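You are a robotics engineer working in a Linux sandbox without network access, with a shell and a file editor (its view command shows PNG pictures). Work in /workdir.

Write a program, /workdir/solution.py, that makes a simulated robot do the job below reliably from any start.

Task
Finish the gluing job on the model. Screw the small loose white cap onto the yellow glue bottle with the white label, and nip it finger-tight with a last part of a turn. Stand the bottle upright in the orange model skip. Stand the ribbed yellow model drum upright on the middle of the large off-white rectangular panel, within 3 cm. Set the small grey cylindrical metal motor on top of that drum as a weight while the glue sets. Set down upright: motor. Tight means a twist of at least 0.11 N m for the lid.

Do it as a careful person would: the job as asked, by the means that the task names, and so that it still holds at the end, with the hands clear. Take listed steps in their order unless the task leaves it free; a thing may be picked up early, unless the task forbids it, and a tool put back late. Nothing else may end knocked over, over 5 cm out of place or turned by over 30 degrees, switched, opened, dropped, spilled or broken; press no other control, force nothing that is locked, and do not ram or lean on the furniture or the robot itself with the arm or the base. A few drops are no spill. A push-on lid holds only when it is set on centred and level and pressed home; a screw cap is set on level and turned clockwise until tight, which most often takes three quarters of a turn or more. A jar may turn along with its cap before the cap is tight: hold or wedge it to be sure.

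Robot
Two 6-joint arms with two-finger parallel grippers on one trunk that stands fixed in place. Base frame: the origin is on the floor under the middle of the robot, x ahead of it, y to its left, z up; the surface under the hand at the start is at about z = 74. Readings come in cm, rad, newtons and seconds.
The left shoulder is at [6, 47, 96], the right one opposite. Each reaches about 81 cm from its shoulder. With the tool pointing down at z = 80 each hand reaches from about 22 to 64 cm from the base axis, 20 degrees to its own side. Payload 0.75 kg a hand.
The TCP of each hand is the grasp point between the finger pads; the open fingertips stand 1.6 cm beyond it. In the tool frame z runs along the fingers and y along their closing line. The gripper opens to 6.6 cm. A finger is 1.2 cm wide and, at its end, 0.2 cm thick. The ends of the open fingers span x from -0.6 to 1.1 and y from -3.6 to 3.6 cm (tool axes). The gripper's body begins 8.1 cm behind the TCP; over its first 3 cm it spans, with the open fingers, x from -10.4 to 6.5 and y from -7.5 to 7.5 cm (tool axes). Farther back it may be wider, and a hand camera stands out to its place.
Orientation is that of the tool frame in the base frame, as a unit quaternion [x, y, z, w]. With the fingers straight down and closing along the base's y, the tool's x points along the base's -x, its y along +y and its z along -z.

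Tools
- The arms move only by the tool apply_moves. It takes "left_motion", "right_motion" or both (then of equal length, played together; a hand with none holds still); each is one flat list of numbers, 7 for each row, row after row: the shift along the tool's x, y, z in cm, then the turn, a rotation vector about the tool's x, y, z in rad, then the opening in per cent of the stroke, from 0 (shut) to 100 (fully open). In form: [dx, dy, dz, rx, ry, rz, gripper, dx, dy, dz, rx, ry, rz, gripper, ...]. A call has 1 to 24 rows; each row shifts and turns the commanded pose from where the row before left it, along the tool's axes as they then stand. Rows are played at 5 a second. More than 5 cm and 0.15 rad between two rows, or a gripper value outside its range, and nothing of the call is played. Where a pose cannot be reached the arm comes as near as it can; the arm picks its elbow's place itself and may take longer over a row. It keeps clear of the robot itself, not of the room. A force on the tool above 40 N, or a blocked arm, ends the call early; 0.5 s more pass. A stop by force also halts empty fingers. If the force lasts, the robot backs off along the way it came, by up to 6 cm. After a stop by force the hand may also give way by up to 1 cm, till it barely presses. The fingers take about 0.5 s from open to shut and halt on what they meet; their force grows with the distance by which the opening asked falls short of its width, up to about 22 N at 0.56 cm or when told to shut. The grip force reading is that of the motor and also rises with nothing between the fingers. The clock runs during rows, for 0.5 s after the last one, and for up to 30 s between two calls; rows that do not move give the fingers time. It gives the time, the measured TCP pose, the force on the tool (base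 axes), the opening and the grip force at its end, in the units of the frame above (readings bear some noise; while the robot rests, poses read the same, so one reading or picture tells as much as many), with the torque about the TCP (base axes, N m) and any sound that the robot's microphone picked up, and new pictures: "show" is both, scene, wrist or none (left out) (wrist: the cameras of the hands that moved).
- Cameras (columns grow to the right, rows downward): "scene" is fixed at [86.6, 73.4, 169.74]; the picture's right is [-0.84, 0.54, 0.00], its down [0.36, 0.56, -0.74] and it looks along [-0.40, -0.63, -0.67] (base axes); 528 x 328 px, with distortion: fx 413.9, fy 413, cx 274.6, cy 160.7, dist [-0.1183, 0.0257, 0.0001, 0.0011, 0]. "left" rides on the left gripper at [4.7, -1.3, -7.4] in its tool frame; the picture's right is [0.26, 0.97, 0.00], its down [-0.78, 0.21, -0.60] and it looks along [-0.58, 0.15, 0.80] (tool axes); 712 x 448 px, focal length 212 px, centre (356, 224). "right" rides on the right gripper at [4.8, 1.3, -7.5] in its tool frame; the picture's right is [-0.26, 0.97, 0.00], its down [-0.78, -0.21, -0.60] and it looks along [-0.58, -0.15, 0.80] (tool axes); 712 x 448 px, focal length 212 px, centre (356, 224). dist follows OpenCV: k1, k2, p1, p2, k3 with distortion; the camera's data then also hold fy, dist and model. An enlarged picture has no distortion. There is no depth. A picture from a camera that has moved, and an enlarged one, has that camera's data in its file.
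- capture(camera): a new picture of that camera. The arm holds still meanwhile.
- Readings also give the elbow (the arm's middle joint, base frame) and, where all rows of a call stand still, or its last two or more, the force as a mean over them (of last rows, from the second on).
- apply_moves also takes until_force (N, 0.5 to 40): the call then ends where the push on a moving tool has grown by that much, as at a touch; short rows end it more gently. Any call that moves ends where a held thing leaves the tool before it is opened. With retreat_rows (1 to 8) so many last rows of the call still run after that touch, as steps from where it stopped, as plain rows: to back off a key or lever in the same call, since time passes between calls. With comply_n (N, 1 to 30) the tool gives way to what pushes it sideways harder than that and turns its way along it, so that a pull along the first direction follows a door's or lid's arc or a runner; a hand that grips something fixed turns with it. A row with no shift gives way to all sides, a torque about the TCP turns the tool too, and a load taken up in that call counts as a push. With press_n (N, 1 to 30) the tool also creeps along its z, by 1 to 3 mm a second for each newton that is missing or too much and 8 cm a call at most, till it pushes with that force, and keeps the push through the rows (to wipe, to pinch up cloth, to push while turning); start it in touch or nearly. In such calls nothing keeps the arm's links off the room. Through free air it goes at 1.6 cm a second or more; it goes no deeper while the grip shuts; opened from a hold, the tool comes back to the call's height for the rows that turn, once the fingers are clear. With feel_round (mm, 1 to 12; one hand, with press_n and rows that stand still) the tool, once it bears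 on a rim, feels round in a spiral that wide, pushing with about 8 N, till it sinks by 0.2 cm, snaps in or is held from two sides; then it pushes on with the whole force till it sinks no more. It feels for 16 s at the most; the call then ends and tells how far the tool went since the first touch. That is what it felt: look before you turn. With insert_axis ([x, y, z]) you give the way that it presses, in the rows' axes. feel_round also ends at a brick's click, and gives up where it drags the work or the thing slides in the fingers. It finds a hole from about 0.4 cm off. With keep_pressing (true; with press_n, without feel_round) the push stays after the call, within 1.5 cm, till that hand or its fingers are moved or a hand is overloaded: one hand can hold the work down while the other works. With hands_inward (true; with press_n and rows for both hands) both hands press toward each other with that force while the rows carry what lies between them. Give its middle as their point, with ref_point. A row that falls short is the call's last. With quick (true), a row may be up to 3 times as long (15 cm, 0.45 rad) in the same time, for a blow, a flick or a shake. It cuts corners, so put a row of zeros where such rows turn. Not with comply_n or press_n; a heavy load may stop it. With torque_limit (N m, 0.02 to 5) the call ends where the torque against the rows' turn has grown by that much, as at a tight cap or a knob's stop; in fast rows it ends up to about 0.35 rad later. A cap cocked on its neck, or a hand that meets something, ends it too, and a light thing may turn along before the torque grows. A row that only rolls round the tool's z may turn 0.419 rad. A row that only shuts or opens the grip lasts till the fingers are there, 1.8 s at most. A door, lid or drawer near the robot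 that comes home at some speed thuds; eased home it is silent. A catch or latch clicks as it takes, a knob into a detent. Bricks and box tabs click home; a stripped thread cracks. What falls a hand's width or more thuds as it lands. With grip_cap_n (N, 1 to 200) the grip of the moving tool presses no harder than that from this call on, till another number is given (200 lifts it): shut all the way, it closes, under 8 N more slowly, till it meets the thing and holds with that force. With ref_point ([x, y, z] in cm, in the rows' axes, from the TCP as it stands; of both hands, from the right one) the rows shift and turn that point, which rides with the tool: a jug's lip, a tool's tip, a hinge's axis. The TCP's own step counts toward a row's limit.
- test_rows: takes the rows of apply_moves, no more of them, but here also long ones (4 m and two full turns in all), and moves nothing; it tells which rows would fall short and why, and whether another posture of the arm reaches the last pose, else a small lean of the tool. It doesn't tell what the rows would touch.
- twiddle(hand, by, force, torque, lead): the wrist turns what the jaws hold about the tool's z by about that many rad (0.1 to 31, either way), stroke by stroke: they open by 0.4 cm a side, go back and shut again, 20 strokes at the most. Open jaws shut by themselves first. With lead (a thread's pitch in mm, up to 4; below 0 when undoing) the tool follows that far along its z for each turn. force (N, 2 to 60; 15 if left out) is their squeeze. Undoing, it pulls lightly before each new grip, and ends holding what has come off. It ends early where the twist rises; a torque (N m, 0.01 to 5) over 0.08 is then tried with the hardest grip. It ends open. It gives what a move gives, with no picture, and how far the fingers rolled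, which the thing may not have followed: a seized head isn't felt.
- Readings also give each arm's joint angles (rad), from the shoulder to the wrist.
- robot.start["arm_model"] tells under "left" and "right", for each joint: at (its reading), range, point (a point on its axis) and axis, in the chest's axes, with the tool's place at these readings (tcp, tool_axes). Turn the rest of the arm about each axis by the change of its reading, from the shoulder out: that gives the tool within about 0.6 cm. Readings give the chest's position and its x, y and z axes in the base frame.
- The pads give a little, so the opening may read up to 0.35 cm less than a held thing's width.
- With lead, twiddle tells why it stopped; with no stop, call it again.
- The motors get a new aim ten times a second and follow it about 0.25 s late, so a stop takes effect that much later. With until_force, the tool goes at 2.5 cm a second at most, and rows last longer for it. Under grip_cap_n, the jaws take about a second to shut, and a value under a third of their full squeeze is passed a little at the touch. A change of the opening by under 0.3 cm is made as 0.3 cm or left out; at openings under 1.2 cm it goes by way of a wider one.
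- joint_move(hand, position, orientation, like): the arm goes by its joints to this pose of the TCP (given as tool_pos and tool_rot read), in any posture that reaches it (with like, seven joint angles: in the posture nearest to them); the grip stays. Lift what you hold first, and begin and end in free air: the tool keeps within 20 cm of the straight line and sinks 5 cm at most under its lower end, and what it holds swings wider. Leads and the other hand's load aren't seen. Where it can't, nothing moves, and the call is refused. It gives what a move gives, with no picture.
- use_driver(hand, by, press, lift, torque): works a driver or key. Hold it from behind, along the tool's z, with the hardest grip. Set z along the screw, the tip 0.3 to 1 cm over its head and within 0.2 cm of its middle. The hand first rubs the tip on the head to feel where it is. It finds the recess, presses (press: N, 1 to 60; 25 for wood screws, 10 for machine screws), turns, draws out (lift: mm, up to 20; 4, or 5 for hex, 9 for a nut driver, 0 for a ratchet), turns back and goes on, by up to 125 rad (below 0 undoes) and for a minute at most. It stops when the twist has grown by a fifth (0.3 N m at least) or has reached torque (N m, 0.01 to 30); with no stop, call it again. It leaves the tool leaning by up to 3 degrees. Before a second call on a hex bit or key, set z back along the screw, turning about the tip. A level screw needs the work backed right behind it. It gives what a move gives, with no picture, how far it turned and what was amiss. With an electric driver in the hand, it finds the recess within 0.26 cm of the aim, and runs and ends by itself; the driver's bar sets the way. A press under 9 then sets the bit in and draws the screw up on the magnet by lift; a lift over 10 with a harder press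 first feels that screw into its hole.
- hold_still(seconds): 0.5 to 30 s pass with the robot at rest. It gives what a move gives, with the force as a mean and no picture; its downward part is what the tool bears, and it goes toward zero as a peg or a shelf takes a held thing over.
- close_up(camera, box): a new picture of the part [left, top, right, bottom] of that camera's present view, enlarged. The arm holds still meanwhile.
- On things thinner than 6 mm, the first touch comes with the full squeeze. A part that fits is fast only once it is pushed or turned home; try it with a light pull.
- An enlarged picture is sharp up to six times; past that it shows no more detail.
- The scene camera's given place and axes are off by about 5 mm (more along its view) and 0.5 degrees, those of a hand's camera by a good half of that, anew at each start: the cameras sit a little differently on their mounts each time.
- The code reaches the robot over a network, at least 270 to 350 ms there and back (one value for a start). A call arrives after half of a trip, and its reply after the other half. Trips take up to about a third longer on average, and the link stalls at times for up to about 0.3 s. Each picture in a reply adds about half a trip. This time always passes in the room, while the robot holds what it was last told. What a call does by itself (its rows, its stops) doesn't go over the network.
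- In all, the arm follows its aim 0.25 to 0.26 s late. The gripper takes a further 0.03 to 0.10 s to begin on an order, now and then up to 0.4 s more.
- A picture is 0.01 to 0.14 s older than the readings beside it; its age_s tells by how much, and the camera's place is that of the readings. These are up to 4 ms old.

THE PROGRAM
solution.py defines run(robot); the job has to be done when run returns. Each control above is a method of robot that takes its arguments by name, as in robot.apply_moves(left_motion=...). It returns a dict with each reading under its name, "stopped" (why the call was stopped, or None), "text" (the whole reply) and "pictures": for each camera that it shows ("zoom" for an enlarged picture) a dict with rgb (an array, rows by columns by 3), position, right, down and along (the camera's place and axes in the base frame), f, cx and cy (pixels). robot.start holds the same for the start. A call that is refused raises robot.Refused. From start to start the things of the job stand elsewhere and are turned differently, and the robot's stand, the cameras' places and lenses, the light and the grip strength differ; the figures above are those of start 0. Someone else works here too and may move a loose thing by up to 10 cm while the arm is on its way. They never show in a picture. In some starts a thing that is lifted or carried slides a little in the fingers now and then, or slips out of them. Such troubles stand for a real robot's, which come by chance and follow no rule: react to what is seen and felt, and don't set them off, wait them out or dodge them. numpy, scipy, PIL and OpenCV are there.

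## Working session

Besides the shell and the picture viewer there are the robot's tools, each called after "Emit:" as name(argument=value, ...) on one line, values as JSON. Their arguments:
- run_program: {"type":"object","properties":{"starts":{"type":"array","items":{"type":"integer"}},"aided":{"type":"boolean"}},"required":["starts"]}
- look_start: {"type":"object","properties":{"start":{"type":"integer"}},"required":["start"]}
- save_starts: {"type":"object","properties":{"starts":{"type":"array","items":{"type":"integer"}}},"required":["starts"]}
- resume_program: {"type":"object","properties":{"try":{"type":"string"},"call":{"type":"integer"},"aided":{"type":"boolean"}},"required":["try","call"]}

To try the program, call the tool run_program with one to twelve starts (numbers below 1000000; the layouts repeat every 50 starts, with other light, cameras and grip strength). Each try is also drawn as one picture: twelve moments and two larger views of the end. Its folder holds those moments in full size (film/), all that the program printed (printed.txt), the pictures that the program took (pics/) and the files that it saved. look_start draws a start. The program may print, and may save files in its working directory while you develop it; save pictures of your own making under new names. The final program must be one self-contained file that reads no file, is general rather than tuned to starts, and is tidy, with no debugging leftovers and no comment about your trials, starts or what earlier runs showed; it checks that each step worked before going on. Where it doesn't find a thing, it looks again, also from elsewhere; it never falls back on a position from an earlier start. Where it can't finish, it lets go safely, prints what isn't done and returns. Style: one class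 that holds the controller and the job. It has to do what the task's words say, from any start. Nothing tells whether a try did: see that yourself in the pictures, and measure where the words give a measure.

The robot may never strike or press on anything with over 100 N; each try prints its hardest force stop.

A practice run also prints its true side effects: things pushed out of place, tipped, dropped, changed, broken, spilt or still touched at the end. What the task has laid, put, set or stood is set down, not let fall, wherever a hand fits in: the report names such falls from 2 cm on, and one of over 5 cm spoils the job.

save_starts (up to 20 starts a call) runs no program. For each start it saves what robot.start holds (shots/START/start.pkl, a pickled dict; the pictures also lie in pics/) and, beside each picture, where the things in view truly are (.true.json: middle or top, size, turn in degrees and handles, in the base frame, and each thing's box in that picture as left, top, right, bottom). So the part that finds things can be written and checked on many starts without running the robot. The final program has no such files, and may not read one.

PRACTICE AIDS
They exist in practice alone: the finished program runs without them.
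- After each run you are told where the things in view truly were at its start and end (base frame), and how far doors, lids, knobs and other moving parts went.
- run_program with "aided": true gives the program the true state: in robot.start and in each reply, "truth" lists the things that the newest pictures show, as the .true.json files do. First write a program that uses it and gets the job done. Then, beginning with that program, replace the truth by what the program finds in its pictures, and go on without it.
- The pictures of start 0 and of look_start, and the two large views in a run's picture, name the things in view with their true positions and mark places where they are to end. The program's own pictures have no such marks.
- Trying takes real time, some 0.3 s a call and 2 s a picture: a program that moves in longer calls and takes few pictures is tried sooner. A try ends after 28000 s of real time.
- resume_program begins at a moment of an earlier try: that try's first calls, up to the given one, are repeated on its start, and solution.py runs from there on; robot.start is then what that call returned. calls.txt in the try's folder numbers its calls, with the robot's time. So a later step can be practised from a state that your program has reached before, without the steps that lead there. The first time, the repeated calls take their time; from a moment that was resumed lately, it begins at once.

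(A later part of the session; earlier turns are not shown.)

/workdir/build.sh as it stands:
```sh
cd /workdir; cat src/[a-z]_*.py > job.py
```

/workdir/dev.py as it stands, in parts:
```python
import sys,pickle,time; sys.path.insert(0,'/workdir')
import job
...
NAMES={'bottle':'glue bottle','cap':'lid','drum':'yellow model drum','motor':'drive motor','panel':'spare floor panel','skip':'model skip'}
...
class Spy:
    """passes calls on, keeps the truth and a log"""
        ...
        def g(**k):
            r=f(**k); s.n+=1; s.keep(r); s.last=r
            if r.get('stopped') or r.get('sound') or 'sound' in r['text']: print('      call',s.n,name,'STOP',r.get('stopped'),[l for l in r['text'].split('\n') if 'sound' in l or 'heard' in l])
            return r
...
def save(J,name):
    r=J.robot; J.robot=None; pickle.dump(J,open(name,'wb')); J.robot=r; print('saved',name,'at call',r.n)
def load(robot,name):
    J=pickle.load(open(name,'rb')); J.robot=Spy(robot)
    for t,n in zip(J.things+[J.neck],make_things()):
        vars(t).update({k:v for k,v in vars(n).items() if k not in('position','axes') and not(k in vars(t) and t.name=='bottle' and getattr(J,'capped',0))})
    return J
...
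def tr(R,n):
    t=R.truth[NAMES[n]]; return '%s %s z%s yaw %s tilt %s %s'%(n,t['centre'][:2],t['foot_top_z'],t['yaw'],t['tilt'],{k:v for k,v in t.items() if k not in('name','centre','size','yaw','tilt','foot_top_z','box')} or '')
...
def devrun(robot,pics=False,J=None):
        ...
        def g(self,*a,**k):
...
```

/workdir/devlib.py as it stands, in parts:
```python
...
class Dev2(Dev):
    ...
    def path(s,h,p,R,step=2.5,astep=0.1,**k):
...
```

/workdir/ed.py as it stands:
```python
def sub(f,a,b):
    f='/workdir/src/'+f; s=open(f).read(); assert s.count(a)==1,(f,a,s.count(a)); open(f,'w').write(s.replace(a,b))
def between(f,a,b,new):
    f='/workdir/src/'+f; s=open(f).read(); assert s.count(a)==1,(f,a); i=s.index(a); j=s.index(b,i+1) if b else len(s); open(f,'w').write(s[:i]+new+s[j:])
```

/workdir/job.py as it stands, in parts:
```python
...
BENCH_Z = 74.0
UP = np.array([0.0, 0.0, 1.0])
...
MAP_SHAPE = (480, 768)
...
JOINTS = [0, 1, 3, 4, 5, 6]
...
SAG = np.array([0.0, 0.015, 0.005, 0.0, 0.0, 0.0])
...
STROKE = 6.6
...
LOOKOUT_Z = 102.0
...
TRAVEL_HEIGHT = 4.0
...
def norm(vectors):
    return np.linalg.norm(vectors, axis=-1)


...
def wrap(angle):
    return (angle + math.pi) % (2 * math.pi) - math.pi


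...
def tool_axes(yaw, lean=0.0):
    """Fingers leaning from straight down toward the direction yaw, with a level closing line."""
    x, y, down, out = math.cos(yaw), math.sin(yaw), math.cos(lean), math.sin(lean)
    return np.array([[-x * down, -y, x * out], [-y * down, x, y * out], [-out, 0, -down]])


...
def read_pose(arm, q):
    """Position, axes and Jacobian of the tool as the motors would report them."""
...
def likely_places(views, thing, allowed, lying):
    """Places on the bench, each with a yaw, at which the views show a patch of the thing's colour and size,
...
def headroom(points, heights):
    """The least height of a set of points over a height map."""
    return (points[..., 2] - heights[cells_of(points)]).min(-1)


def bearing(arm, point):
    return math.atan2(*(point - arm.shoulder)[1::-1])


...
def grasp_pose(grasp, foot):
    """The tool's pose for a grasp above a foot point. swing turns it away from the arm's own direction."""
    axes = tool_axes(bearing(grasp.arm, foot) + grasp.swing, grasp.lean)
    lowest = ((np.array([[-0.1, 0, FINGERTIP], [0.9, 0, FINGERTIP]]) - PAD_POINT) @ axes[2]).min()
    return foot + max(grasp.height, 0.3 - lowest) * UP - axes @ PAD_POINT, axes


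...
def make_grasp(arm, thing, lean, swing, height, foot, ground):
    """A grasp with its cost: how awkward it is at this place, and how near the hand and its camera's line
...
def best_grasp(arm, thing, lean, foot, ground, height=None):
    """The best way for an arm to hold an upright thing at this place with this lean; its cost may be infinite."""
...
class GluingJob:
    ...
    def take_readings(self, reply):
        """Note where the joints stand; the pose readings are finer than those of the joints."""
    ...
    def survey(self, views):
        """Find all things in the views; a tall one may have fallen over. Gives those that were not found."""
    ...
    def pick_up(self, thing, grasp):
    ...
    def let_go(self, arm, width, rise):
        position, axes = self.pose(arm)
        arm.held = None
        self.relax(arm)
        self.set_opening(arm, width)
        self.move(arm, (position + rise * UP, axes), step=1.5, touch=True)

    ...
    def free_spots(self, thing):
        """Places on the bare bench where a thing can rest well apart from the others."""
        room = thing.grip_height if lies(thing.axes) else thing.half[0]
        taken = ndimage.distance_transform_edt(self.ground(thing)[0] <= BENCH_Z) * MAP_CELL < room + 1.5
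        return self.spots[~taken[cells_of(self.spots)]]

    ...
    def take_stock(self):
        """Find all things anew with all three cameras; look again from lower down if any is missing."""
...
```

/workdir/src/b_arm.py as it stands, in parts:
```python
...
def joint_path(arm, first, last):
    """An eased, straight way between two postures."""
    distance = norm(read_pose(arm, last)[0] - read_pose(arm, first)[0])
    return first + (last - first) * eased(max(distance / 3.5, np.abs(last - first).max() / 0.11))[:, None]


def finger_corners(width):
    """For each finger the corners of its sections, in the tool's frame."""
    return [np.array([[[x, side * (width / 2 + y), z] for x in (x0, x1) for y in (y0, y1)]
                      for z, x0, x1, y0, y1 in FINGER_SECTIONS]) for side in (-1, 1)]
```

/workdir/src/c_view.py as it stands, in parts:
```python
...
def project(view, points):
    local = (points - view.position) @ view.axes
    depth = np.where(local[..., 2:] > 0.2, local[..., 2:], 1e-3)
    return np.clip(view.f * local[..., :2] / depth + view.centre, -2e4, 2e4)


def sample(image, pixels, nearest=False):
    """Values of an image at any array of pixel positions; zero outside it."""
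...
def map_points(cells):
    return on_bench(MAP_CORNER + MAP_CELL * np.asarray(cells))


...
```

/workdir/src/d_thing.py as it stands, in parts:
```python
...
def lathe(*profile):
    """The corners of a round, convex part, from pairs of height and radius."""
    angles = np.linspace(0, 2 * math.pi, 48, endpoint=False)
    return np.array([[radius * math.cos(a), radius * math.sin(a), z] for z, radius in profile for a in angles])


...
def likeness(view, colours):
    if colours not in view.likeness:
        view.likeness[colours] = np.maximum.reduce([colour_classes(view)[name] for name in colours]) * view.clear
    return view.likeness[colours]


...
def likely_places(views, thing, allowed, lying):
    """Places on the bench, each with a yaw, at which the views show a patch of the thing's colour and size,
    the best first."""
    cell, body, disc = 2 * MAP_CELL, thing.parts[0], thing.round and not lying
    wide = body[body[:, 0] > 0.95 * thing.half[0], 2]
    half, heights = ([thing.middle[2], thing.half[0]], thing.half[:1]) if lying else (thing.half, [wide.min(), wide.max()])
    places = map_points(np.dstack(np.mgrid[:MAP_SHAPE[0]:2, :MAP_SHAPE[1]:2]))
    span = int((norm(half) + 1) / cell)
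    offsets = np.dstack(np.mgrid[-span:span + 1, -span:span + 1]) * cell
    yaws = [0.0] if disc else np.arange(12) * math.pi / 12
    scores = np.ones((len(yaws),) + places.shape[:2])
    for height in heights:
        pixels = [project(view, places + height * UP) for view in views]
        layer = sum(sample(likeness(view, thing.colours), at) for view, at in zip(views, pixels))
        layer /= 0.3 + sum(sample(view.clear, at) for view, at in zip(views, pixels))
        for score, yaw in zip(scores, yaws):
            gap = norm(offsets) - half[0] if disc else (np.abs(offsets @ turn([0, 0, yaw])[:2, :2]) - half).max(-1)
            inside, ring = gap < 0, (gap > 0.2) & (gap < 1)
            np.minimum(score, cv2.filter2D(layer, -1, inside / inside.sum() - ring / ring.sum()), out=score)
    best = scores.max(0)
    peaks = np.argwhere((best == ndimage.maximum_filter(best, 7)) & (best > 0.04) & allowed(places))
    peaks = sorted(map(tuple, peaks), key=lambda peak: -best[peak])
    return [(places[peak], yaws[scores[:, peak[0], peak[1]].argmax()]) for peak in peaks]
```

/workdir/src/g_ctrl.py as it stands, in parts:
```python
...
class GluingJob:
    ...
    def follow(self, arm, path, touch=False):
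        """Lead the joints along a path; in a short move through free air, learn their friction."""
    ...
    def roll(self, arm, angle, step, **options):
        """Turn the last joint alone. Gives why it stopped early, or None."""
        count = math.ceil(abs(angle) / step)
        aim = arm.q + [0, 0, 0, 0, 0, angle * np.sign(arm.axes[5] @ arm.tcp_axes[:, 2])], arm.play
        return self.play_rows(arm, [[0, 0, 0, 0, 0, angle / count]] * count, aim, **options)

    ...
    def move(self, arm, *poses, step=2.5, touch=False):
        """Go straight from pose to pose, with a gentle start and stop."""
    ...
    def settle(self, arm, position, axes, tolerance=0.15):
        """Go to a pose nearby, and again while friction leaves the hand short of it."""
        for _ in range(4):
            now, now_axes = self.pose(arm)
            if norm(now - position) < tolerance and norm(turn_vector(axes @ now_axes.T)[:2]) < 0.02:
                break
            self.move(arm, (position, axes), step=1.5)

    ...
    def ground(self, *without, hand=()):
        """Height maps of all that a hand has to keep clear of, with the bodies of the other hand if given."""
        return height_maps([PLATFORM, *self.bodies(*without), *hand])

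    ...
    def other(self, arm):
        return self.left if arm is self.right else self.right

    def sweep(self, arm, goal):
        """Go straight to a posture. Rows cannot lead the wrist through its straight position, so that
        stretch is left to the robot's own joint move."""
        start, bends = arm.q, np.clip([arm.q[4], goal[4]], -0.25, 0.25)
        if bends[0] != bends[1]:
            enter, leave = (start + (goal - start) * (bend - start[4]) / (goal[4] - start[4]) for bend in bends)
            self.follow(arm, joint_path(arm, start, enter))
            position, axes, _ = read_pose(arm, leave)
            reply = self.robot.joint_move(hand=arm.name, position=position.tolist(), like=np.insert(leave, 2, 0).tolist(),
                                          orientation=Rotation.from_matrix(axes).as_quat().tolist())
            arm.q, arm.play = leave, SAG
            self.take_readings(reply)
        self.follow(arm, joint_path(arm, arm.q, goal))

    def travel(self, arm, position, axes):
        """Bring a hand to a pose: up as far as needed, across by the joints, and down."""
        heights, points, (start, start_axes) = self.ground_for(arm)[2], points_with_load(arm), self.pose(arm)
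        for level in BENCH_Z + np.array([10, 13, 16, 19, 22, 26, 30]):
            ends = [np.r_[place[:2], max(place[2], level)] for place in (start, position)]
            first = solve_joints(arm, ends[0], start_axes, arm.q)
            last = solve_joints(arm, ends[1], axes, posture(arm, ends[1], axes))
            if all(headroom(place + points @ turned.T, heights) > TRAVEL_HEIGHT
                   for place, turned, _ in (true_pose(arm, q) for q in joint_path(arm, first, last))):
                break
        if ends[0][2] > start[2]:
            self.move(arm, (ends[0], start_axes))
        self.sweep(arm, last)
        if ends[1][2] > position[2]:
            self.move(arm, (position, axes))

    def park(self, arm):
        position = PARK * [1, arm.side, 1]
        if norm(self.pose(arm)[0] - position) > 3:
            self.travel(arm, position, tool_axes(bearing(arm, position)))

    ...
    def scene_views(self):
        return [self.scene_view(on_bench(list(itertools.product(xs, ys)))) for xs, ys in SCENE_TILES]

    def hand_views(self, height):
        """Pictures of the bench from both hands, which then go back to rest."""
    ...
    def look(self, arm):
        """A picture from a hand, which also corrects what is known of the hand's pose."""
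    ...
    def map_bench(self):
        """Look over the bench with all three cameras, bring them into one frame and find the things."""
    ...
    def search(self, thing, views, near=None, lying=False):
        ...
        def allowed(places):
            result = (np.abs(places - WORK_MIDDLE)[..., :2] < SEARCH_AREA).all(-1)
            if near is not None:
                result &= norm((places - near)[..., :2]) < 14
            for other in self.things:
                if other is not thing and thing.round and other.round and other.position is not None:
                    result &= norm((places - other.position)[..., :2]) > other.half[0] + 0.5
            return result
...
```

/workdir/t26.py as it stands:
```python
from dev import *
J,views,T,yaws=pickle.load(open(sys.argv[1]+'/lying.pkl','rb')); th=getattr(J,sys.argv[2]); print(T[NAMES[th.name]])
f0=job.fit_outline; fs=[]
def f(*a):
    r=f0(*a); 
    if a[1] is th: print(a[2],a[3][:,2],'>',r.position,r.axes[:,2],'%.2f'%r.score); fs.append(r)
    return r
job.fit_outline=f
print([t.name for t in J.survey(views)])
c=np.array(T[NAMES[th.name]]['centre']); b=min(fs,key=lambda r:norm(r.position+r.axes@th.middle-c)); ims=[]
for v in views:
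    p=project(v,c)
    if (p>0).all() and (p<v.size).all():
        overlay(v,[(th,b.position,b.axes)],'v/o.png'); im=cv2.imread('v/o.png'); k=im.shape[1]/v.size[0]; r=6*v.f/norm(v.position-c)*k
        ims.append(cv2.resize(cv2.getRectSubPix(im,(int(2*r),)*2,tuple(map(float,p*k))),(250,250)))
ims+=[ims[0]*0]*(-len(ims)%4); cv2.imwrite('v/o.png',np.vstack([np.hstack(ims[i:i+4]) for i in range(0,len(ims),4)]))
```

```bash
cd /workdir && cat > /tmp/e4.py <<'E'
import sys; sys.path.insert(0,'/workdir')
from ed import *
sub('d_thing.py','''    for height in heights:
        pixels = [project(view, places + height * UP) for view in views]
        layer = sum(sample(likeness(view, thing.colours), at) for view, at in zip(views, pixels))
        layer /= 0.3 + sum(sample(view.clear, at) for view, at in zip(views, pixels))
''','''    steep = [(1.4 * (view.position[2] - BENCH_Z) / norm(view.position - places)) ** 6 if lying else 1.0 for view in views]
    for height in heights:
        pixels = [project(view, places + height * UP) for view in views]
        layer = sum(weight * sample(likeness(view, thing.colours), at) for view, at, weight in zip(views, pixels, steep))
        layer /= 0.3 + sum(weight * sample(view.clear, at) for view, at, weight in zip(views, pixels, steep))
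''')
sub('d_thing.py','''    the best first."""
    cell,''','''    the best first. The yaw of a lying thing shows best in the steep views."""
    cell,''')
sub('g_ctrl.py','''result &= norm((places - other.position)[..., :2]) > other.half[0] + 0.5''','''result &= norm((places - other.position - other.axes @ other.middle)[..., :2]) > other.half[0] + 0.5''')
E
python3 /tmp/e4.py; sh build.sh; cat > t25.py <<'E'
from dev import *
import glob
def sign(v,drum,fit):
    ring=fit.position + lathe(*((drum.height, radius) for radius in (1.1, 1.3, 1.5))) @ fit.axes.T
    sight, pixels = v.position - ring.mean(0), project(v, ring); res=v.f * (sight @ fit.axes[:, 2]) / (sight @ sight)
    if res>1.5 and sample(v.clear, pixels).all():
        red, _, blue = sample(v.rgb, pixels).T; g= blue / (red + 10.0); return 'res%.1f cos%.2f %.2f'%(res,sight@fit.axes[:,2]/norm(sight),g.max()-np.median(g))
for f in sorted(glob.glob(sys.argv[1]+'/lying.pkl')):
    J,views,T,yaws=pickle.load(open(f,'rb')); print(f,'lost',[t.name for t in J.survey(views)]); d=J.drum
    for t in (J.drum,J.motor,J.bottle):
        if yaws.get(t.name): print('  ',t.name,'err %.1f'%norm((t.position+t.axes[:,2]*t.height/2-T[NAMES[t.name]]['centre'])),'dir %.2f'%(t.axes[:2,2]@[np.cos(yaws[t.name]),np.sin(yaws[t.name])]))
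    if not yaws.get('drum'): continue
    o=SimpleNamespace(position=d.position+d.axes[:,2]*d.height,axes=d.axes*[1,-1,-1])
    for n,x in zip(('top','bottom'),(d,o)[::1 if d.axes[:2,2]@[np.cos(yaws['drum']),np.sin(yaws['drum'])]>0 else -1]): print('    ',n,[s for s in (sign(v,d,x) for v in views) if s])
E
python3 t25.py 'runs/04[23]*'
```

```text
runs/042_start1/lying.pkl lost []
   drum err 0.6 dir 1.00
     top ['res11.2 cos0.67 0.67', 'res8.4 cos0.67 0.57', 'res5.7 cos0.67 0.41', 'res4.7 cos0.67 0.24']
     bottom []
runs/042_start3/lying.pkl lost []
   drum err 0.6 dir 1.00
     top ['res3.0 cos0.74 0.51', 'res2.8 cos0.55 0.16', 'res3.0 cos0.55 0.32', 'res6.0 cos0.51 0.30']
     bottom []
runs/042_start5/lying.pkl lost []
   drum err 0.5 dir 1.00
     top ['res9.0 cos0.71 0.55', 'res4.8 cos0.71 0.33']
     bottom []
runs/042_start8/lying.pkl lost []
runs/043_start1/lying.pkl lost []
   drum err 0.6 dir 1.00
     top ['res5.0 cos0.29 0.65', 'res3.7 cos0.29 0.20', 'res2.5 cos0.29 0.19', 'res2.1 cos0.29 0.15']
     bottom []
runs/043_start8/lying.pkl lost ['drum']
   drum err 14.9 dir 0.00
   motor err 0.1 dir 1.00
   bottle err 132.6 dir -0.09
     top []
     bottom ['res2.2 cos0.55 0.07', 'res3.7 cos0.69 0.03', 'res3.4 cos0.67 0.08', 'res5.9 cos0.87 0.06', 'res10.9 cos0.73 0.10', 'res9.6 cos0.73 0.11']
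```

```bash
cd /workdir && python3 t26.py runs/043_start8 drum | grep -v "\[0. 0. 1.\] >" | head -12
```

```text
{'name': 'yellow model drum', 'centre': [53.5, -30.5, 76.1], 'size': [4.2, 4.2, 6.3], 'yaw': -178.0, 'tilt': 90, 'foot_top_z': [73.1, 79.0]}
[ 50.85 -32.75  76.1 ] [ 1.  0. -0.] > [ 52.18 -32.56  76.1 ] [ 1.    0.07 -0.  ] 0.22
[ 57.15 -32.75  76.1 ] [-1. -0. -0.] > [ 58.46 -32.26  76.1 ] [-1.   -0.04 -0.  ] 0.22
[ 50.6 -29.   76.1] [ 1.  0. -0.] > [ 52.02 -28.64  76.1 ] [ 1.    0.04 -0.  ] 0.27
[ 56.9 -29.   76.1] [-1. -0. -0.] > [ 58.32 -28.6   76.1 ] [-1. -0. -0.] 0.28
[ 64.73 -42.23  76.1 ] [-0.71  0.71 -0.  ] > [ 65.42 -43.89  76.1 ] [-0.6  0.8 -0. ] 0.20
[ 60.27 -37.77  76.1 ] [ 0.71 -0.71 -0.  ] > [ 61.68 -38.83  76.1 ] [ 0.57 -0.82 -0.  ] 0.19
[63.1  10.25 76.1 ] [ 1.  0. -0.] > [63.55 10.07 76.1 ] [ 1.   -0.01 -0.  ] 0.32
[69.4  10.25 76.1 ] [-1. -0. -0.] > [69.85 10.   76.1 ] [-1.    0.01 -0.  ] 0.32
[64.75 -7.4  76.1 ] [ 0.  1. -0.] > [64.64 -7.42 76.1 ] [ 0.1   0.99 -0.  ] 0.10
[64.75 -1.1  76.1 ] [-0. -1. -0.] > [65.27 -1.15 76.1 ] [-0.1  -0.99 -0.  ] 0.10
[62.6  -5.25 76.1 ] [ 1.  0. -0.] > [62.98 -4.43 76.1 ] [ 1.   -0.08 -0.  ] 0.18
```

View /workdir/v/o.png

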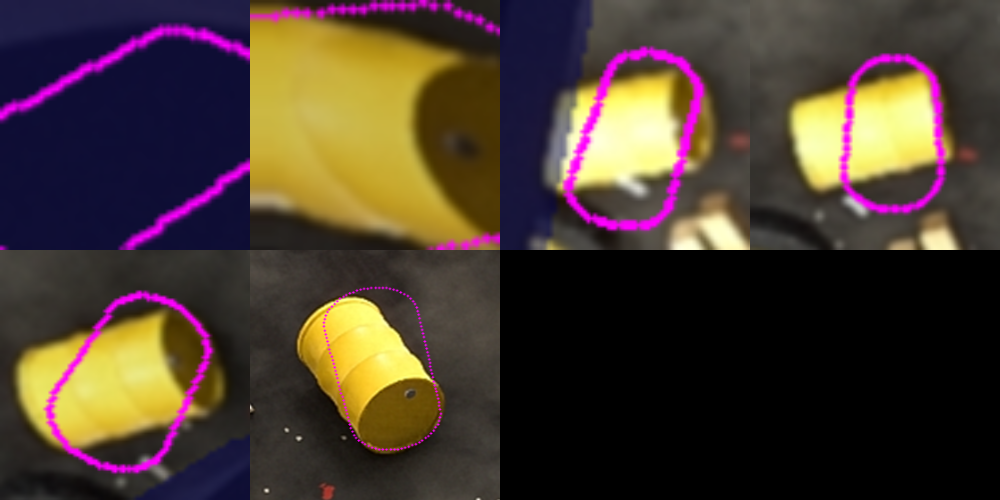

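```bash
cd /workdir && python3 - <<'E'
from dev import *
J,views,T,yaws=pickle.load(open('runs/043_start8/lying.pkl','rb')); thing=J.drum
places = map_points(np.dstack(np.mgrid[:MAP_SHAPE[0]:2, :MAP_SHAPE[1]:2]))
steep = [(1.4 * (view.position[2] - BENCH_Z) / norm(view.position - places)) ** 6 for view in views]
pixels = [project(view, places + 2.1 * UP) for view in views]
layer = sum(weight * sample(likeness(view, thing.colours), at) for view, at, weight in zip(views, pixels, steep))
layer /= 0.3 + sum(weight * sample(view.clear, at) for view, at, weight in zip(views, pixels, steep))
i,j=int((53.5-16)*4),int((-30.5+48)*4)
print(np.array2string((layer[i-20:i+21:2,j-20:j+21:2]*9.9).astype(int)))
print(likely_places(views,thing,lambda p:np.ones(p.shape[:2],bool),True)[:4])
print([(t.name,t.position) for t in J.things])
E
```

```text
[[0 0 0 0 0 0 0 0 0 0 0 0 0 0 0 0 0 0 0 0 0]
 [0 0 0 0 0 0 0 0 0 0 0 0 0 0 0 0 0 0 0 0 0]
 [0 0 0 0 0 0 0 0 0 0 0 0 0 0 0 0 0 0 0 0 0]
 [0 0 0 0 0 0 0 0 0 0 0 0 0 0 0 0 0 0 0 0 0]
 [0 0 0 0 0 0 0 0 0 1 0 0 1 0 1 1 0 0 0 0 0]
 [0 0 0 1 4 5 5 5 5 5 4 4 5 5 5 5 5 1 0 0 0]
 [0 1 1 9 9 9 9 9 9 9 9 9 9 9 9 9 9 5 3 1 0]
 [1 2 7 9 9 9 9 9 9 9 9 9 9 9 9 9 9 8 5 1 0]
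 [1 4 9 9 9 9 9 9 9 9 9 9 9 9 8 9 9 8 6 4 0]
 [3 4 9 9 9 9 9 9 9 9 9 9 9 9 9 9 9 7 6 4 0]
 [4 5 7 9 9 9 9 9 9 9 9 9 9 8 9 8 8 6 5 2 2]
 [4 7 6 9 9 9 9 9 9 9 9 9 9 9 8 9 9 6 5 2 2]
 [4 8 7 9 9 9 9 9 9 9 9 9 9 9 9 9 9 7 5 2 1]
 [4 9 9 9 9 9 9 9 9 9 9 9 9 9 9 9 9 7 5 1 0]
 [2 7 9 9 9 9 9 9 9 9 9 9 9 9 9 9 9 6 1 1 0]
 [2 7 7 8 9 8 8 8 8 8 7 7 7 8 7 7 6 0 0 0 0]
 [0 3 5 5 5 5 5 5 5 5 5 4 3 4 4 3 0 0 0 0 0]
 [0 0 1 1 2 1 1 1 0 1 0 1 0 0 0 0 0 0 0 0 0]
 [0 0 0 0 0 0 0 0 0 0 0 0 0 0 0 0 0 0 0 0 0]
 [0 0 0 0 0 0 0 0 0 0 0 0 0 0 0 0 0 0 0 0 0]
 [0 0 0 0 0 0 0 0 0 0 0 0 0 0 0 0 0 0 0 0 0]]
[(array([ 54.  , -32.75,  74.  ]), np.float64(0.0)), (array([ 53.75, -29.  ,  74.  ]), np.float64(0.0)), (array([ 62.5, -40. ,  74. ]), np.float64(2.356194490192345)), (array([66.25, 10.25, 74.  ]), np.float64(0.0))]
[('panel', array([49.28, 20.41, 74.  ])), ('skip', array([ 63.48, -14.4 ,  74.  ])), ('drum', array([ 52.19, -15.66,  74.  ])), ('bottle', array([45.06, -1.57, 74.  ])), ('motor', array([36.88, -3.38, 74.  ])), ('cap', array([54.3 ,  7.44, 74.  ]))]
```

```bash
cd /workdir && cat > /tmp/e5.py <<'E'
import sys; sys.path.insert(0,'/workdir')
from ed import *
between('d_thing.py','    wide = body[body','    places = map_points','''    wide = body[body[:, 0] > 0.95 * thing.half[0], 2]
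    half, heights = thing.half, (wide.min(), wide.max())
    if lying:
        half, heights = np.array([thing.middle[2], thing.half[0]]) + 0.4 * thing.half[0], thing.half[:1]
''')
E
python3 /tmp/e5.py; sh build.sh; python3 t25.py 'runs/04[23]*' | grep -v "top\|bottom"; cp job.py /tmp/job_steep.py; sed -i 's/\*\* 6 if lying else 1.0/** 0 if lying else 1.0/' job.py;  python3 t25.py 'runs/04[23]*' | grep -v "top\|bottom"; sh build.sh
cat > solution.py <<'E'
import sys; sys.path.insert(0,'/workdir')
from dev import *
import pickle
def run(robot):
    s=robot.start; print({k:v for k,v in s.items() if k.startswith('right_')})
    J=pickle.load(open('/workdir/runs/042_start5/toppled.pkl','rb')); J.robot=Spy(robot); J.take_readings(s); arm=J.right; arm.opening=0; q=arm.q.copy(); print(q)
    for d in ([0,0,0,0,.5,0],[0,0,0,0,-.5,0]):
      for dq in (0,-0.1,-0.2,-0.3):
        if abs(q[4]+d[4])>0.3: continue
        g=q+d+np.array([0,dq,0,0,0,0]); position, axes, _ = read_pose(arm, g)
        try:
            r=robot.joint_move(hand=arm.name, position=position.tolist(), like=np.insert(g, 2, 0).tolist(),orientation=Rotation.from_matrix(axes).as_quat().tolist()); print(dq,position,'ok',r['right_joint angles']); return
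        except robot.Refused as e: print(dq,position,e)
E
```

```text
runs/042_start1/lying.pkl lost []
   drum err 0.6 dir 1.00
runs/042_start3/lying.pkl lost []
   drum err 0.6 dir 1.00
runs/042_start5/lying.pkl lost []
   drum err 0.5 dir 1.00
runs/042_start8/lying.pkl lost []
runs/043_start1/lying.pkl lost []
   drum err 0.6 dir 1.00
runs/043_start8/lying.pkl lost ['bottle']
   drum err 0.2 dir 1.00
   motor err 0.1 dir 1.00
   bottle err 110.2 dir 0.00
runs/042_start1/lying.pkl lost []
   drum err 0.6 dir 1.00
runs/042_start3/lying.pkl lost []
   drum err 0.6 dir 1.00
runs/042_start5/lying.pkl lost []
   drum err 0.5 dir 1.00
runs/042_start8/lying.pkl lost []
runs/043_start1/lying.pkl lost []
   drum err 0.6 dir 1.00
runs/043_start8/lying.pkl lost ['bottle']
   drum err 0.2 dir 1.00
   motor err 0.1 dir 1.00
   bottle err 110.2 dir 0.00
```

Emit:
resume_program(try="043_start5", call=35, aided=true)

```text
start 5: the program ran to its end; ended at 81 s after 1 calls; force stops 0; side effects: drum tipped; drum is still touched; picture: runs/044_start5/film.png
truly, at the start (base frame, cm): glue bottle middle [47.2, -13.7, 78.9], turned 155.0 degrees; model skip middle [58.0, -24.5, 76.3], turned 0.0 degrees; yellow model drum middle [44.1, -27.5, 77.1], turned -90.0 degrees; spare floor panel middle [41.5, 17.3, 74.4], turned 81.0 degrees; drive motor middle [32.8, -4.2, 76.8], turned -74.0 degrees; lid middle [49.0, -3.0, 74.8], turned -90.0 degrees; stray screw middle [53.2, -30.7, 74.2], turned -106.0 degrees; stray screw middle [51.4, 29.3, 74.2], turned -111.0 degrees; paint brush middle [66.4, 4.1, 74.5], turned 5.0 degrees; paint stirrer middle [69.1, 8.4, 74.4], turned -10.0 degrees; model timber middle [63.5, -38.8, 74.7], turned -85.0 degrees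; model timber middle [66.0, -32.5, 74.7], turned -104.0 degrees; yellow duster middle [67.3, -9.4, 74.0], its own corners [[57.3, 1.0, 74.1], [56.7, -18.8, 74.1], [76.6, -19.4, 74.2], [77.2, 0.3, 74.1]], 100% lying open; spare wheel middle [57.0, -49.5, 75.1], turned -90.0 degrees; cup of nuts middle [70.5, -23.5, 77.0], turned -90.0 degrees
truly, at the end (base frame, cm): glue bottle middle [47.2, -13.7, 78.9], turned 155.0 degrees; model skip middle [58.0, -24.5, 76.3], turned 0.0 degrees; yellow model drum middle [35.3, -30.0, 77.7], turned -55.0 degrees; spare floor panel middle [41.5, 17.3, 74.4], turned 81.0 degrees; drive motor middle [32.8, -4.2, 76.8], turned -74.0 degrees; stray screw middle [53.2, -30.7, 74.2], turned -106.0 degrees; stray screw middle [54.1, -43.1, 74.2], turned 20.0 degrees; spare wheel middle [57.0, -49.5, 75.1], turned -90.0 degrees; lid middle [49.0, -3.0, 74.8], turned -90.0 degrees; model timber middle [63.5, -38.8, 74.7], turned -85.0 degrees; model timber middle [66.0, -32.5, 74.7], turned -104.0 degrees; model timber middle [65.0, -41.0, 74.7], turned -86.0 degrees; cup of nuts middle [70.5, -23.5, 77.0], turned -90.0 degrees; yellow duster middle [67.3, -9.4, 74.0], its own corners [[57.3, 1.0, 74.1], [56.7, -18.8, 74.1], [76.6, -19.4, 74.2], [77.2, 0.3, 74.1]], 100% lying open; green battery middle [58.0, -60.0, 75.0], turned -86.0 degrees; model pallet middle [67.5, -50.5, 74.5], turned -99.0 degrees
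truly, parts that move: near cab door turns from 0 (shut) to 80 (open) degrees: 0 at the start, 0 to 0 on the way, 0 at the end
{'right_tool_pos': [42.96, -26.05, 84.25], 'right_tool_rot': [-0.46, 0.798, -0.005, 0.389], 'right_contact_force': [-2.9, -3.3, -9.4], 'right_wrist_torque': [0.22, -0.36, 0.07], 'right_grip_width': 4.06, 'right_grip_force': 26.6, 'right_joint angles': [0.518, 0.23, 0.0, 2.368, 0.024, -0.257, -0.553], 'right_elbow': [16.99, -40.7, 123.89]}
[ 0.52  0.23  2.37  0.02 -0.26 -0.55]
0 [ 35.53 -30.02  79.09] ok [0.518, 0.232, 0.0, 2.367, 0.026, 0.239, -0.553]
```

```bash
cd /workdir && cat > /tmp/e6.py <<'E'
import sys; sys.path.insert(0,'/workdir')
from ed import *
between('d_thing.py','    steep = [','        for score, yaw in zip','''    for height in heights:
        pixels = [project(view, places + height * UP) for view in views]
        layer = sum(sample(likeness(view, thing.colours), at) for view, at in zip(views, pixels))
        layer /= 0.3 + sum(sample(view.clear, at) for view, at in zip(views, pixels))
''')
sub('d_thing.py','''    the best first. The yaw of a lying thing shows best in the steep views."""''','''    the best first."""''')
E
python3 /tmp/e6.py; sh build.sh; cat > solution.py <<'E'
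import sys; sys.path.insert(0,'/workdir')
from dev import *
import pickle
def run(robot):
    s=robot.start
    J=pickle.load(open('/workdir/runs/042_start5/toppled.pkl','rb')); J.robot=Spy(robot); J.take_readings(s); arm=J.right; arm.opening=0; q=arm.q.copy(); print(q)
    def jm(g):
        position, axes, _ = read_pose(arm, g)
        try:
            r=robot.joint_move(hand=arm.name, position=position.tolist(), like=np.insert(g, 2, 0).tolist(),orientation=Rotation.from_matrix(axes).as_quat().tolist()); print(g,position,'ok',np.array(r['right_joint angles'])[JOINTS]-g); return True
        except robot.Refused as e: print(g,position,e)
    for d in ([0,0,-.3,0,.5,0],[0,0,-.3,0,.5,1.0],[0,0,-.3,0,.5,2.0],[0,0,-.3,0.3,.5,0],[0,0,-.3,-0.3,.5,-1],[.2,0,-.3,0,.5,0],[-.2,0,-.3,0,.5,0],[0,-.1,-.1,0,.5,0],[0,.1,-.3,0,.5,0],[0,0,-.1,0,.5,1.0],[0,0,-.1,0,.5,-1.5]):
        if jm(q+d): jm(q)
E
```

```text
(no output)
```

Emit:
resume_program(try="043_start5", call=35, aided=true)

```text
start 5: the program ran to its end; ended at 100 s after 17 calls; force stops 0; side effects: drum is still touched; picture: runs/045_start5/film.png
truly, at the start (base frame, cm): glue bottle middle [47.2, -13.7, 78.9], turned 155.0 degrees; model skip middle [58.0, -24.5, 76.3], turned 0.0 degrees; yellow model drum middle [44.1, -27.5, 77.1], turned -90.0 degrees; spare floor panel middle [41.5, 17.3, 74.4], turned 81.0 degrees; drive motor middle [32.8, -4.2, 76.8], turned -74.0 degrees; lid middle [49.0, -3.0, 74.8], turned -90.0 degrees; stray screw middle [53.2, -30.7, 74.2], turned -106.0 degrees; stray screw middle [51.4, 29.3, 74.2], turned -111.0 degrees; paint brush middle [66.4, 4.1, 74.5], turned 5.0 degrees; paint stirrer middle [69.1, 8.4, 74.4], turned -10.0 degrees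; model timber middle [63.5, -38.8, 74.7], turned -85.0 degrees; model timber middle [66.0, -32.5, 74.7], turned -104.0 degrees; yellow duster middle [67.3, -9.4, 74.0], its own corners [[57.3, 1.0, 74.1], [56.7, -18.8, 74.1], [76.6, -19.4, 74.2], [77.2, 0.3, 74.1]], 100% lying open; spare wheel middle [57.0, -49.5, 75.1], turned -90.0 degrees; cup of nuts middle [70.5, -23.5, 77.0], turned -90.0 degrees
truly, at the end (base frame, cm): glue bottle middle [47.2, -13.7, 78.9], turned 155.0 degrees; model skip middle [58.0, -24.5, 76.3], turned 0.0 degrees; yellow model drum middle [43.0, -26.1, 81.8], turned -71.0 degrees; spare floor panel middle [41.5, 17.3, 74.4], turned 81.0 degrees; drive motor middle [32.8, -4.2, 76.8], turned -74.0 degrees; stray screw middle [53.2, -30.7, 74.2], turned -106.0 degrees; lid middle [49.0, -3.0, 74.8], turned -90.0 degrees; model timber middle [66.0, -32.5, 74.7], turned -104.0 degrees; model timber middle [63.5, -38.8, 74.7], turned -85.0 degrees; model timber middle [65.0, -41.0, 74.7], turned -86.0 degrees; cup of nuts middle [70.5, -23.5, 77.0], turned -90.0 degrees; spare wheel middle [57.0, -49.5, 75.1], turned -90.0 degrees; yellow duster middle [67.3, -9.4, 74.0], its own corners [[57.3, 1.0, 74.1], [56.7, -18.8, 74.1], [76.6, -19.4, 74.2], [77.2, 0.3, 74.1]], 100% lying open; model pallet middle [67.5, -50.5, 74.5], turned -99.0 degrees; green battery middle [58.0, -60.0, 75.0], turned -86.0 degrees; paint brush middle [66.4, 4.1, 74.5], turned 5.0 degrees
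[ 0.52  0.23  2.37  0.02 -0.26 -0.55]
[ 0.52  0.23  2.07  0.02  0.24 -0.55] [ 46.19 -23.94  87.41] ok [-0.    0.    0.01  0.01 -0.   -0.01]
[ 0.52  0.23  2.37  0.02 -0.26 -0.55] [ 42.96 -26.05  84.25] ok [-0.    0.   -0.01 -0.03  0.01  0.03]
[0.52 0.23 2.07 0.02 0.24 0.45] [ 46.19 -23.96  87.41] it found no way there; nothing moved
[0.52 0.23 2.07 0.02 0.24 1.45] [ 46.18 -23.96  87.4 ] it found no way there; nothing moved
[ 0.52  0.23  2.07  0.32  0.24 -0.55] [ 45.63 -22.63  87.6 ] ok [-0.    0.01  0.02  0.   -0.01 -0.01]
[ 0.52  0.23  2.37  0.02 -0.26 -0.55] [ 42.96 -26.05  84.25] ok [-0.    0.01 -0.01 -0.01  0.01  0.02]
[ 0.52  0.23  2.07 -0.28  0.24 -1.55] [ 46.98 -25.12  87.54] it found no way there; nothing moved
[ 0.72  0.23  2.07  0.02  0.24 -0.55] [ 40.8  -16.42  87.41] ok [-0.01  0.01  0.02  0.03 -0.01 -0.03]
[ 0.52  0.23  2.37  0.02 -0.26 -0.55] [ 42.96 -26.05  84.25] ok [ 0.    0.01 -0.01 -0.01  0.01  0.01]
[ 0.32  0.23  2.07  0.02  0.24 -0.55] [ 49.97 -32.38  87.41] ok [ 0.    0.01  0.01  0.02 -0.   -0.02]
[ 0.52  0.23  2.37  0.02 -0.26 -0.55] [ 42.96 -26.05  84.25] ok [-0.    0.01 -0.01 -0.    0.01  0.  ]
[ 0.52  0.13  2.27  0.02  0.24 -0.55] [ 40.41 -27.24  85.35] ok [-0.    0.03  0.02  0.02 -0.01 -0.02]
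[ 0.52  0.23  2.37  0.02 -0.26 -0.55] [ 42.96 -26.05  84.25] ok [-0.    0.   -0.01  0.    0.01 -0.  ]
[ 0.52  0.33  2.07  0.02  0.24 -0.55] [ 45.24 -24.48  82.83] ok [-0.    0.    0.02  0.03 -0.01 -0.04]
[ 0.52  0.23  2.37  0.02 -0.26 -0.55] [ 42.96 -26.05  84.25] ok [-0.    0.03 -0.01 -0.02  0.01  0.01]
[0.52 0.23 2.27 0.02 0.24 0.45] [ 39.32 -27.88  81.44] it found no way there; nothing moved
[ 0.52  0.23  2.27  0.02  0.24 -2.05] [ 39.29 -27.85  81.44] it found no way there; nothing moved
```

```bash
cd /workdir && cat > /tmp/e7.py <<'E'
import sys; sys.path.insert(0,'/workdir')
from ed import *
sub('b_arm.py','def finger_corners','''def waypoints(first, last):
    """The postures on a way by the joints. Where the wrist comes near its straight position, the inner two
    enclose that stretch, on which forearm and hand do not roll."""
    bends = np.clip([first[4], last[4]], -0.25, 0.25)
    if bends[0] == bends[1]:
        return [first, last]
    enter, leave = (first + (last - first) * (bend - first[4]) / (last[4] - first[4]) for bend in bends)
    before, after = np.abs(bends - [first[4], last[4]])
    enter[[3, 5]] = leave[[3, 5]] = (first + (last - first) * before / (before + after + 1e-6))[[3, 5]]
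    return [first, enter, leave, last]


def finger_corners''')
between('g_ctrl.py','    def sweep','    def travel','''    def sweep(self, arm, goal):
        """Go to a posture by the joints. Rows cannot lead the wrist through its straight position, so that
        stretch is left to the robot's own joint move."""
        _, *crossing, _ = waypoints(arm.q, goal)
        if crossing:
            enter, leave = crossing
            self.follow(arm, joint_path(arm, arm.q, enter))
            position, axes, _ = read_pose(arm, leave)
            reply = self.robot.joint_move(hand=arm.name, position=position.tolist(), like=np.insert(leave, 2, 0).tolist(),
                                          orientation=Rotation.from_matrix(axes).as_quat().tolist())
            arm.q, arm.play = leave, SAG
            self.take_readings(reply)
        self.follow(arm, joint_path(arm, arm.q, goal))

''')
sub('g_ctrl.py','''            if all(headroom(place + points @ turned.T, heights) > TRAVEL_HEIGHT
                   for place, turned, _ in (true_pose(arm, q) for q in joint_path(arm, first, last))):
''','''            stops = waypoints(first, last)
            poses = (true_pose(arm, q) for leg in zip(stops, stops[1:]) for q in joint_path(arm, *leg))
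            if all(headroom(place + points @ turned.T, heights) > TRAVEL_HEIGHT for place, turned, _ in poses):
''')
E
python3 /tmp/e7.py; sh build.sh; cat > sol_topple.py <<'E'
import sys; sys.path.insert(0,'/workdir')
from dev import *
def topple(J,th,rng):
    g=J.ground(th); lean=math.radians(62)
    take=min((best_grasp(a,th,lean,th.position,g) for a in J.arms),key=lambda x:x.cost); arm=take.arm
    if take.cost==math.inf: print('no way',th.name); return
    th.axes,keep=tool_axes(0,math.pi/2),th.axes; spots=J.free_spots(th); th.axes=keep
    for i in range(300):
        spot=spots[rng.integers(len(spots))]
        lv=make_grasp(arm,th,math.radians(-8),rng.uniform(-2.8,2.8),th.grip_height*math.cos(lean+.14)+th.half[0]*math.sin(lean+.14)+0.2,spot,g)
        if lv.cost<2 and norm(spot-th.position)<15 and abs(spot[1])<26: break
    else: print('no way',th.name); return
    J.pick_up(th,take); p,ax=grasp_pose(lv,spot); J.travel(arm,p+2*UP,ax); J.look(arm); J.settle(arm,p,ax,0.3); J.let_go(arm,STROKE,7); J.park(arm)
    yaw=wrap(bearing(arm,spot)+lv.swing); th.axes=tool_axes(yaw,math.pi/2); th.position=spot+th.half[0]*UP-th.axes[:,2]*th.grip_height
    print('pushed',th.name,'toward %.0f'%np.degrees(yaw),tr(J.robot,th.name)); return yaw
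def run(robot):
    R=Spy(robot); J=GluingJob(R); J.map_bench(); rng=np.random.default_rng(int(J.drum.position[0]*100)); yaws={}; old={t.name:(t.position,t.axes) for t in J.things}
    import io,contextlib; J.watch=lambda *a: J.look(a[0])
    with contextlib.redirect_stdout(io.StringIO()) as f:
      for i in rng.permutation(3):
        th=(J.drum,J.motor,J.bottle)[i]
        try: yaws[th.name]=topple(J,th,rng)
        except (Setback,R.Refused) as e: print('no way',e); J.take_stock()
        if sum(y is not None for y in yaws.values())==2: break
      del J.watch
      for t in J.things: t.position,t.axes=old[t.name]
      views=J.hand_views(LOOKOUT_Z)+J.scene_views()
    print('\n'.join(l for l in f.getvalue().split('\n') if l.startswith(('pushed','no way'))))
    for v in views: v.bench=None
    r=J.robot; J.robot=None; pickle.dump((J,views,R.truth,yaws),open('lying.pkl','wb')); J.robot=r
    print('lost',[t.name for t in J.survey(views)]); save(J,'toppled.pkl')
    for t in (J.drum,J.motor,J.bottle): print(t.name,t.position+t.axes[:,2]*t.height/2,'%.0f'%np.degrees(math.atan2(*t.axes[1::-1,2])),'|',tr(R,t.name))
    devrun(R,False,J)
E
cp sol_topple.py solution.py
```

```text
(no output)
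```

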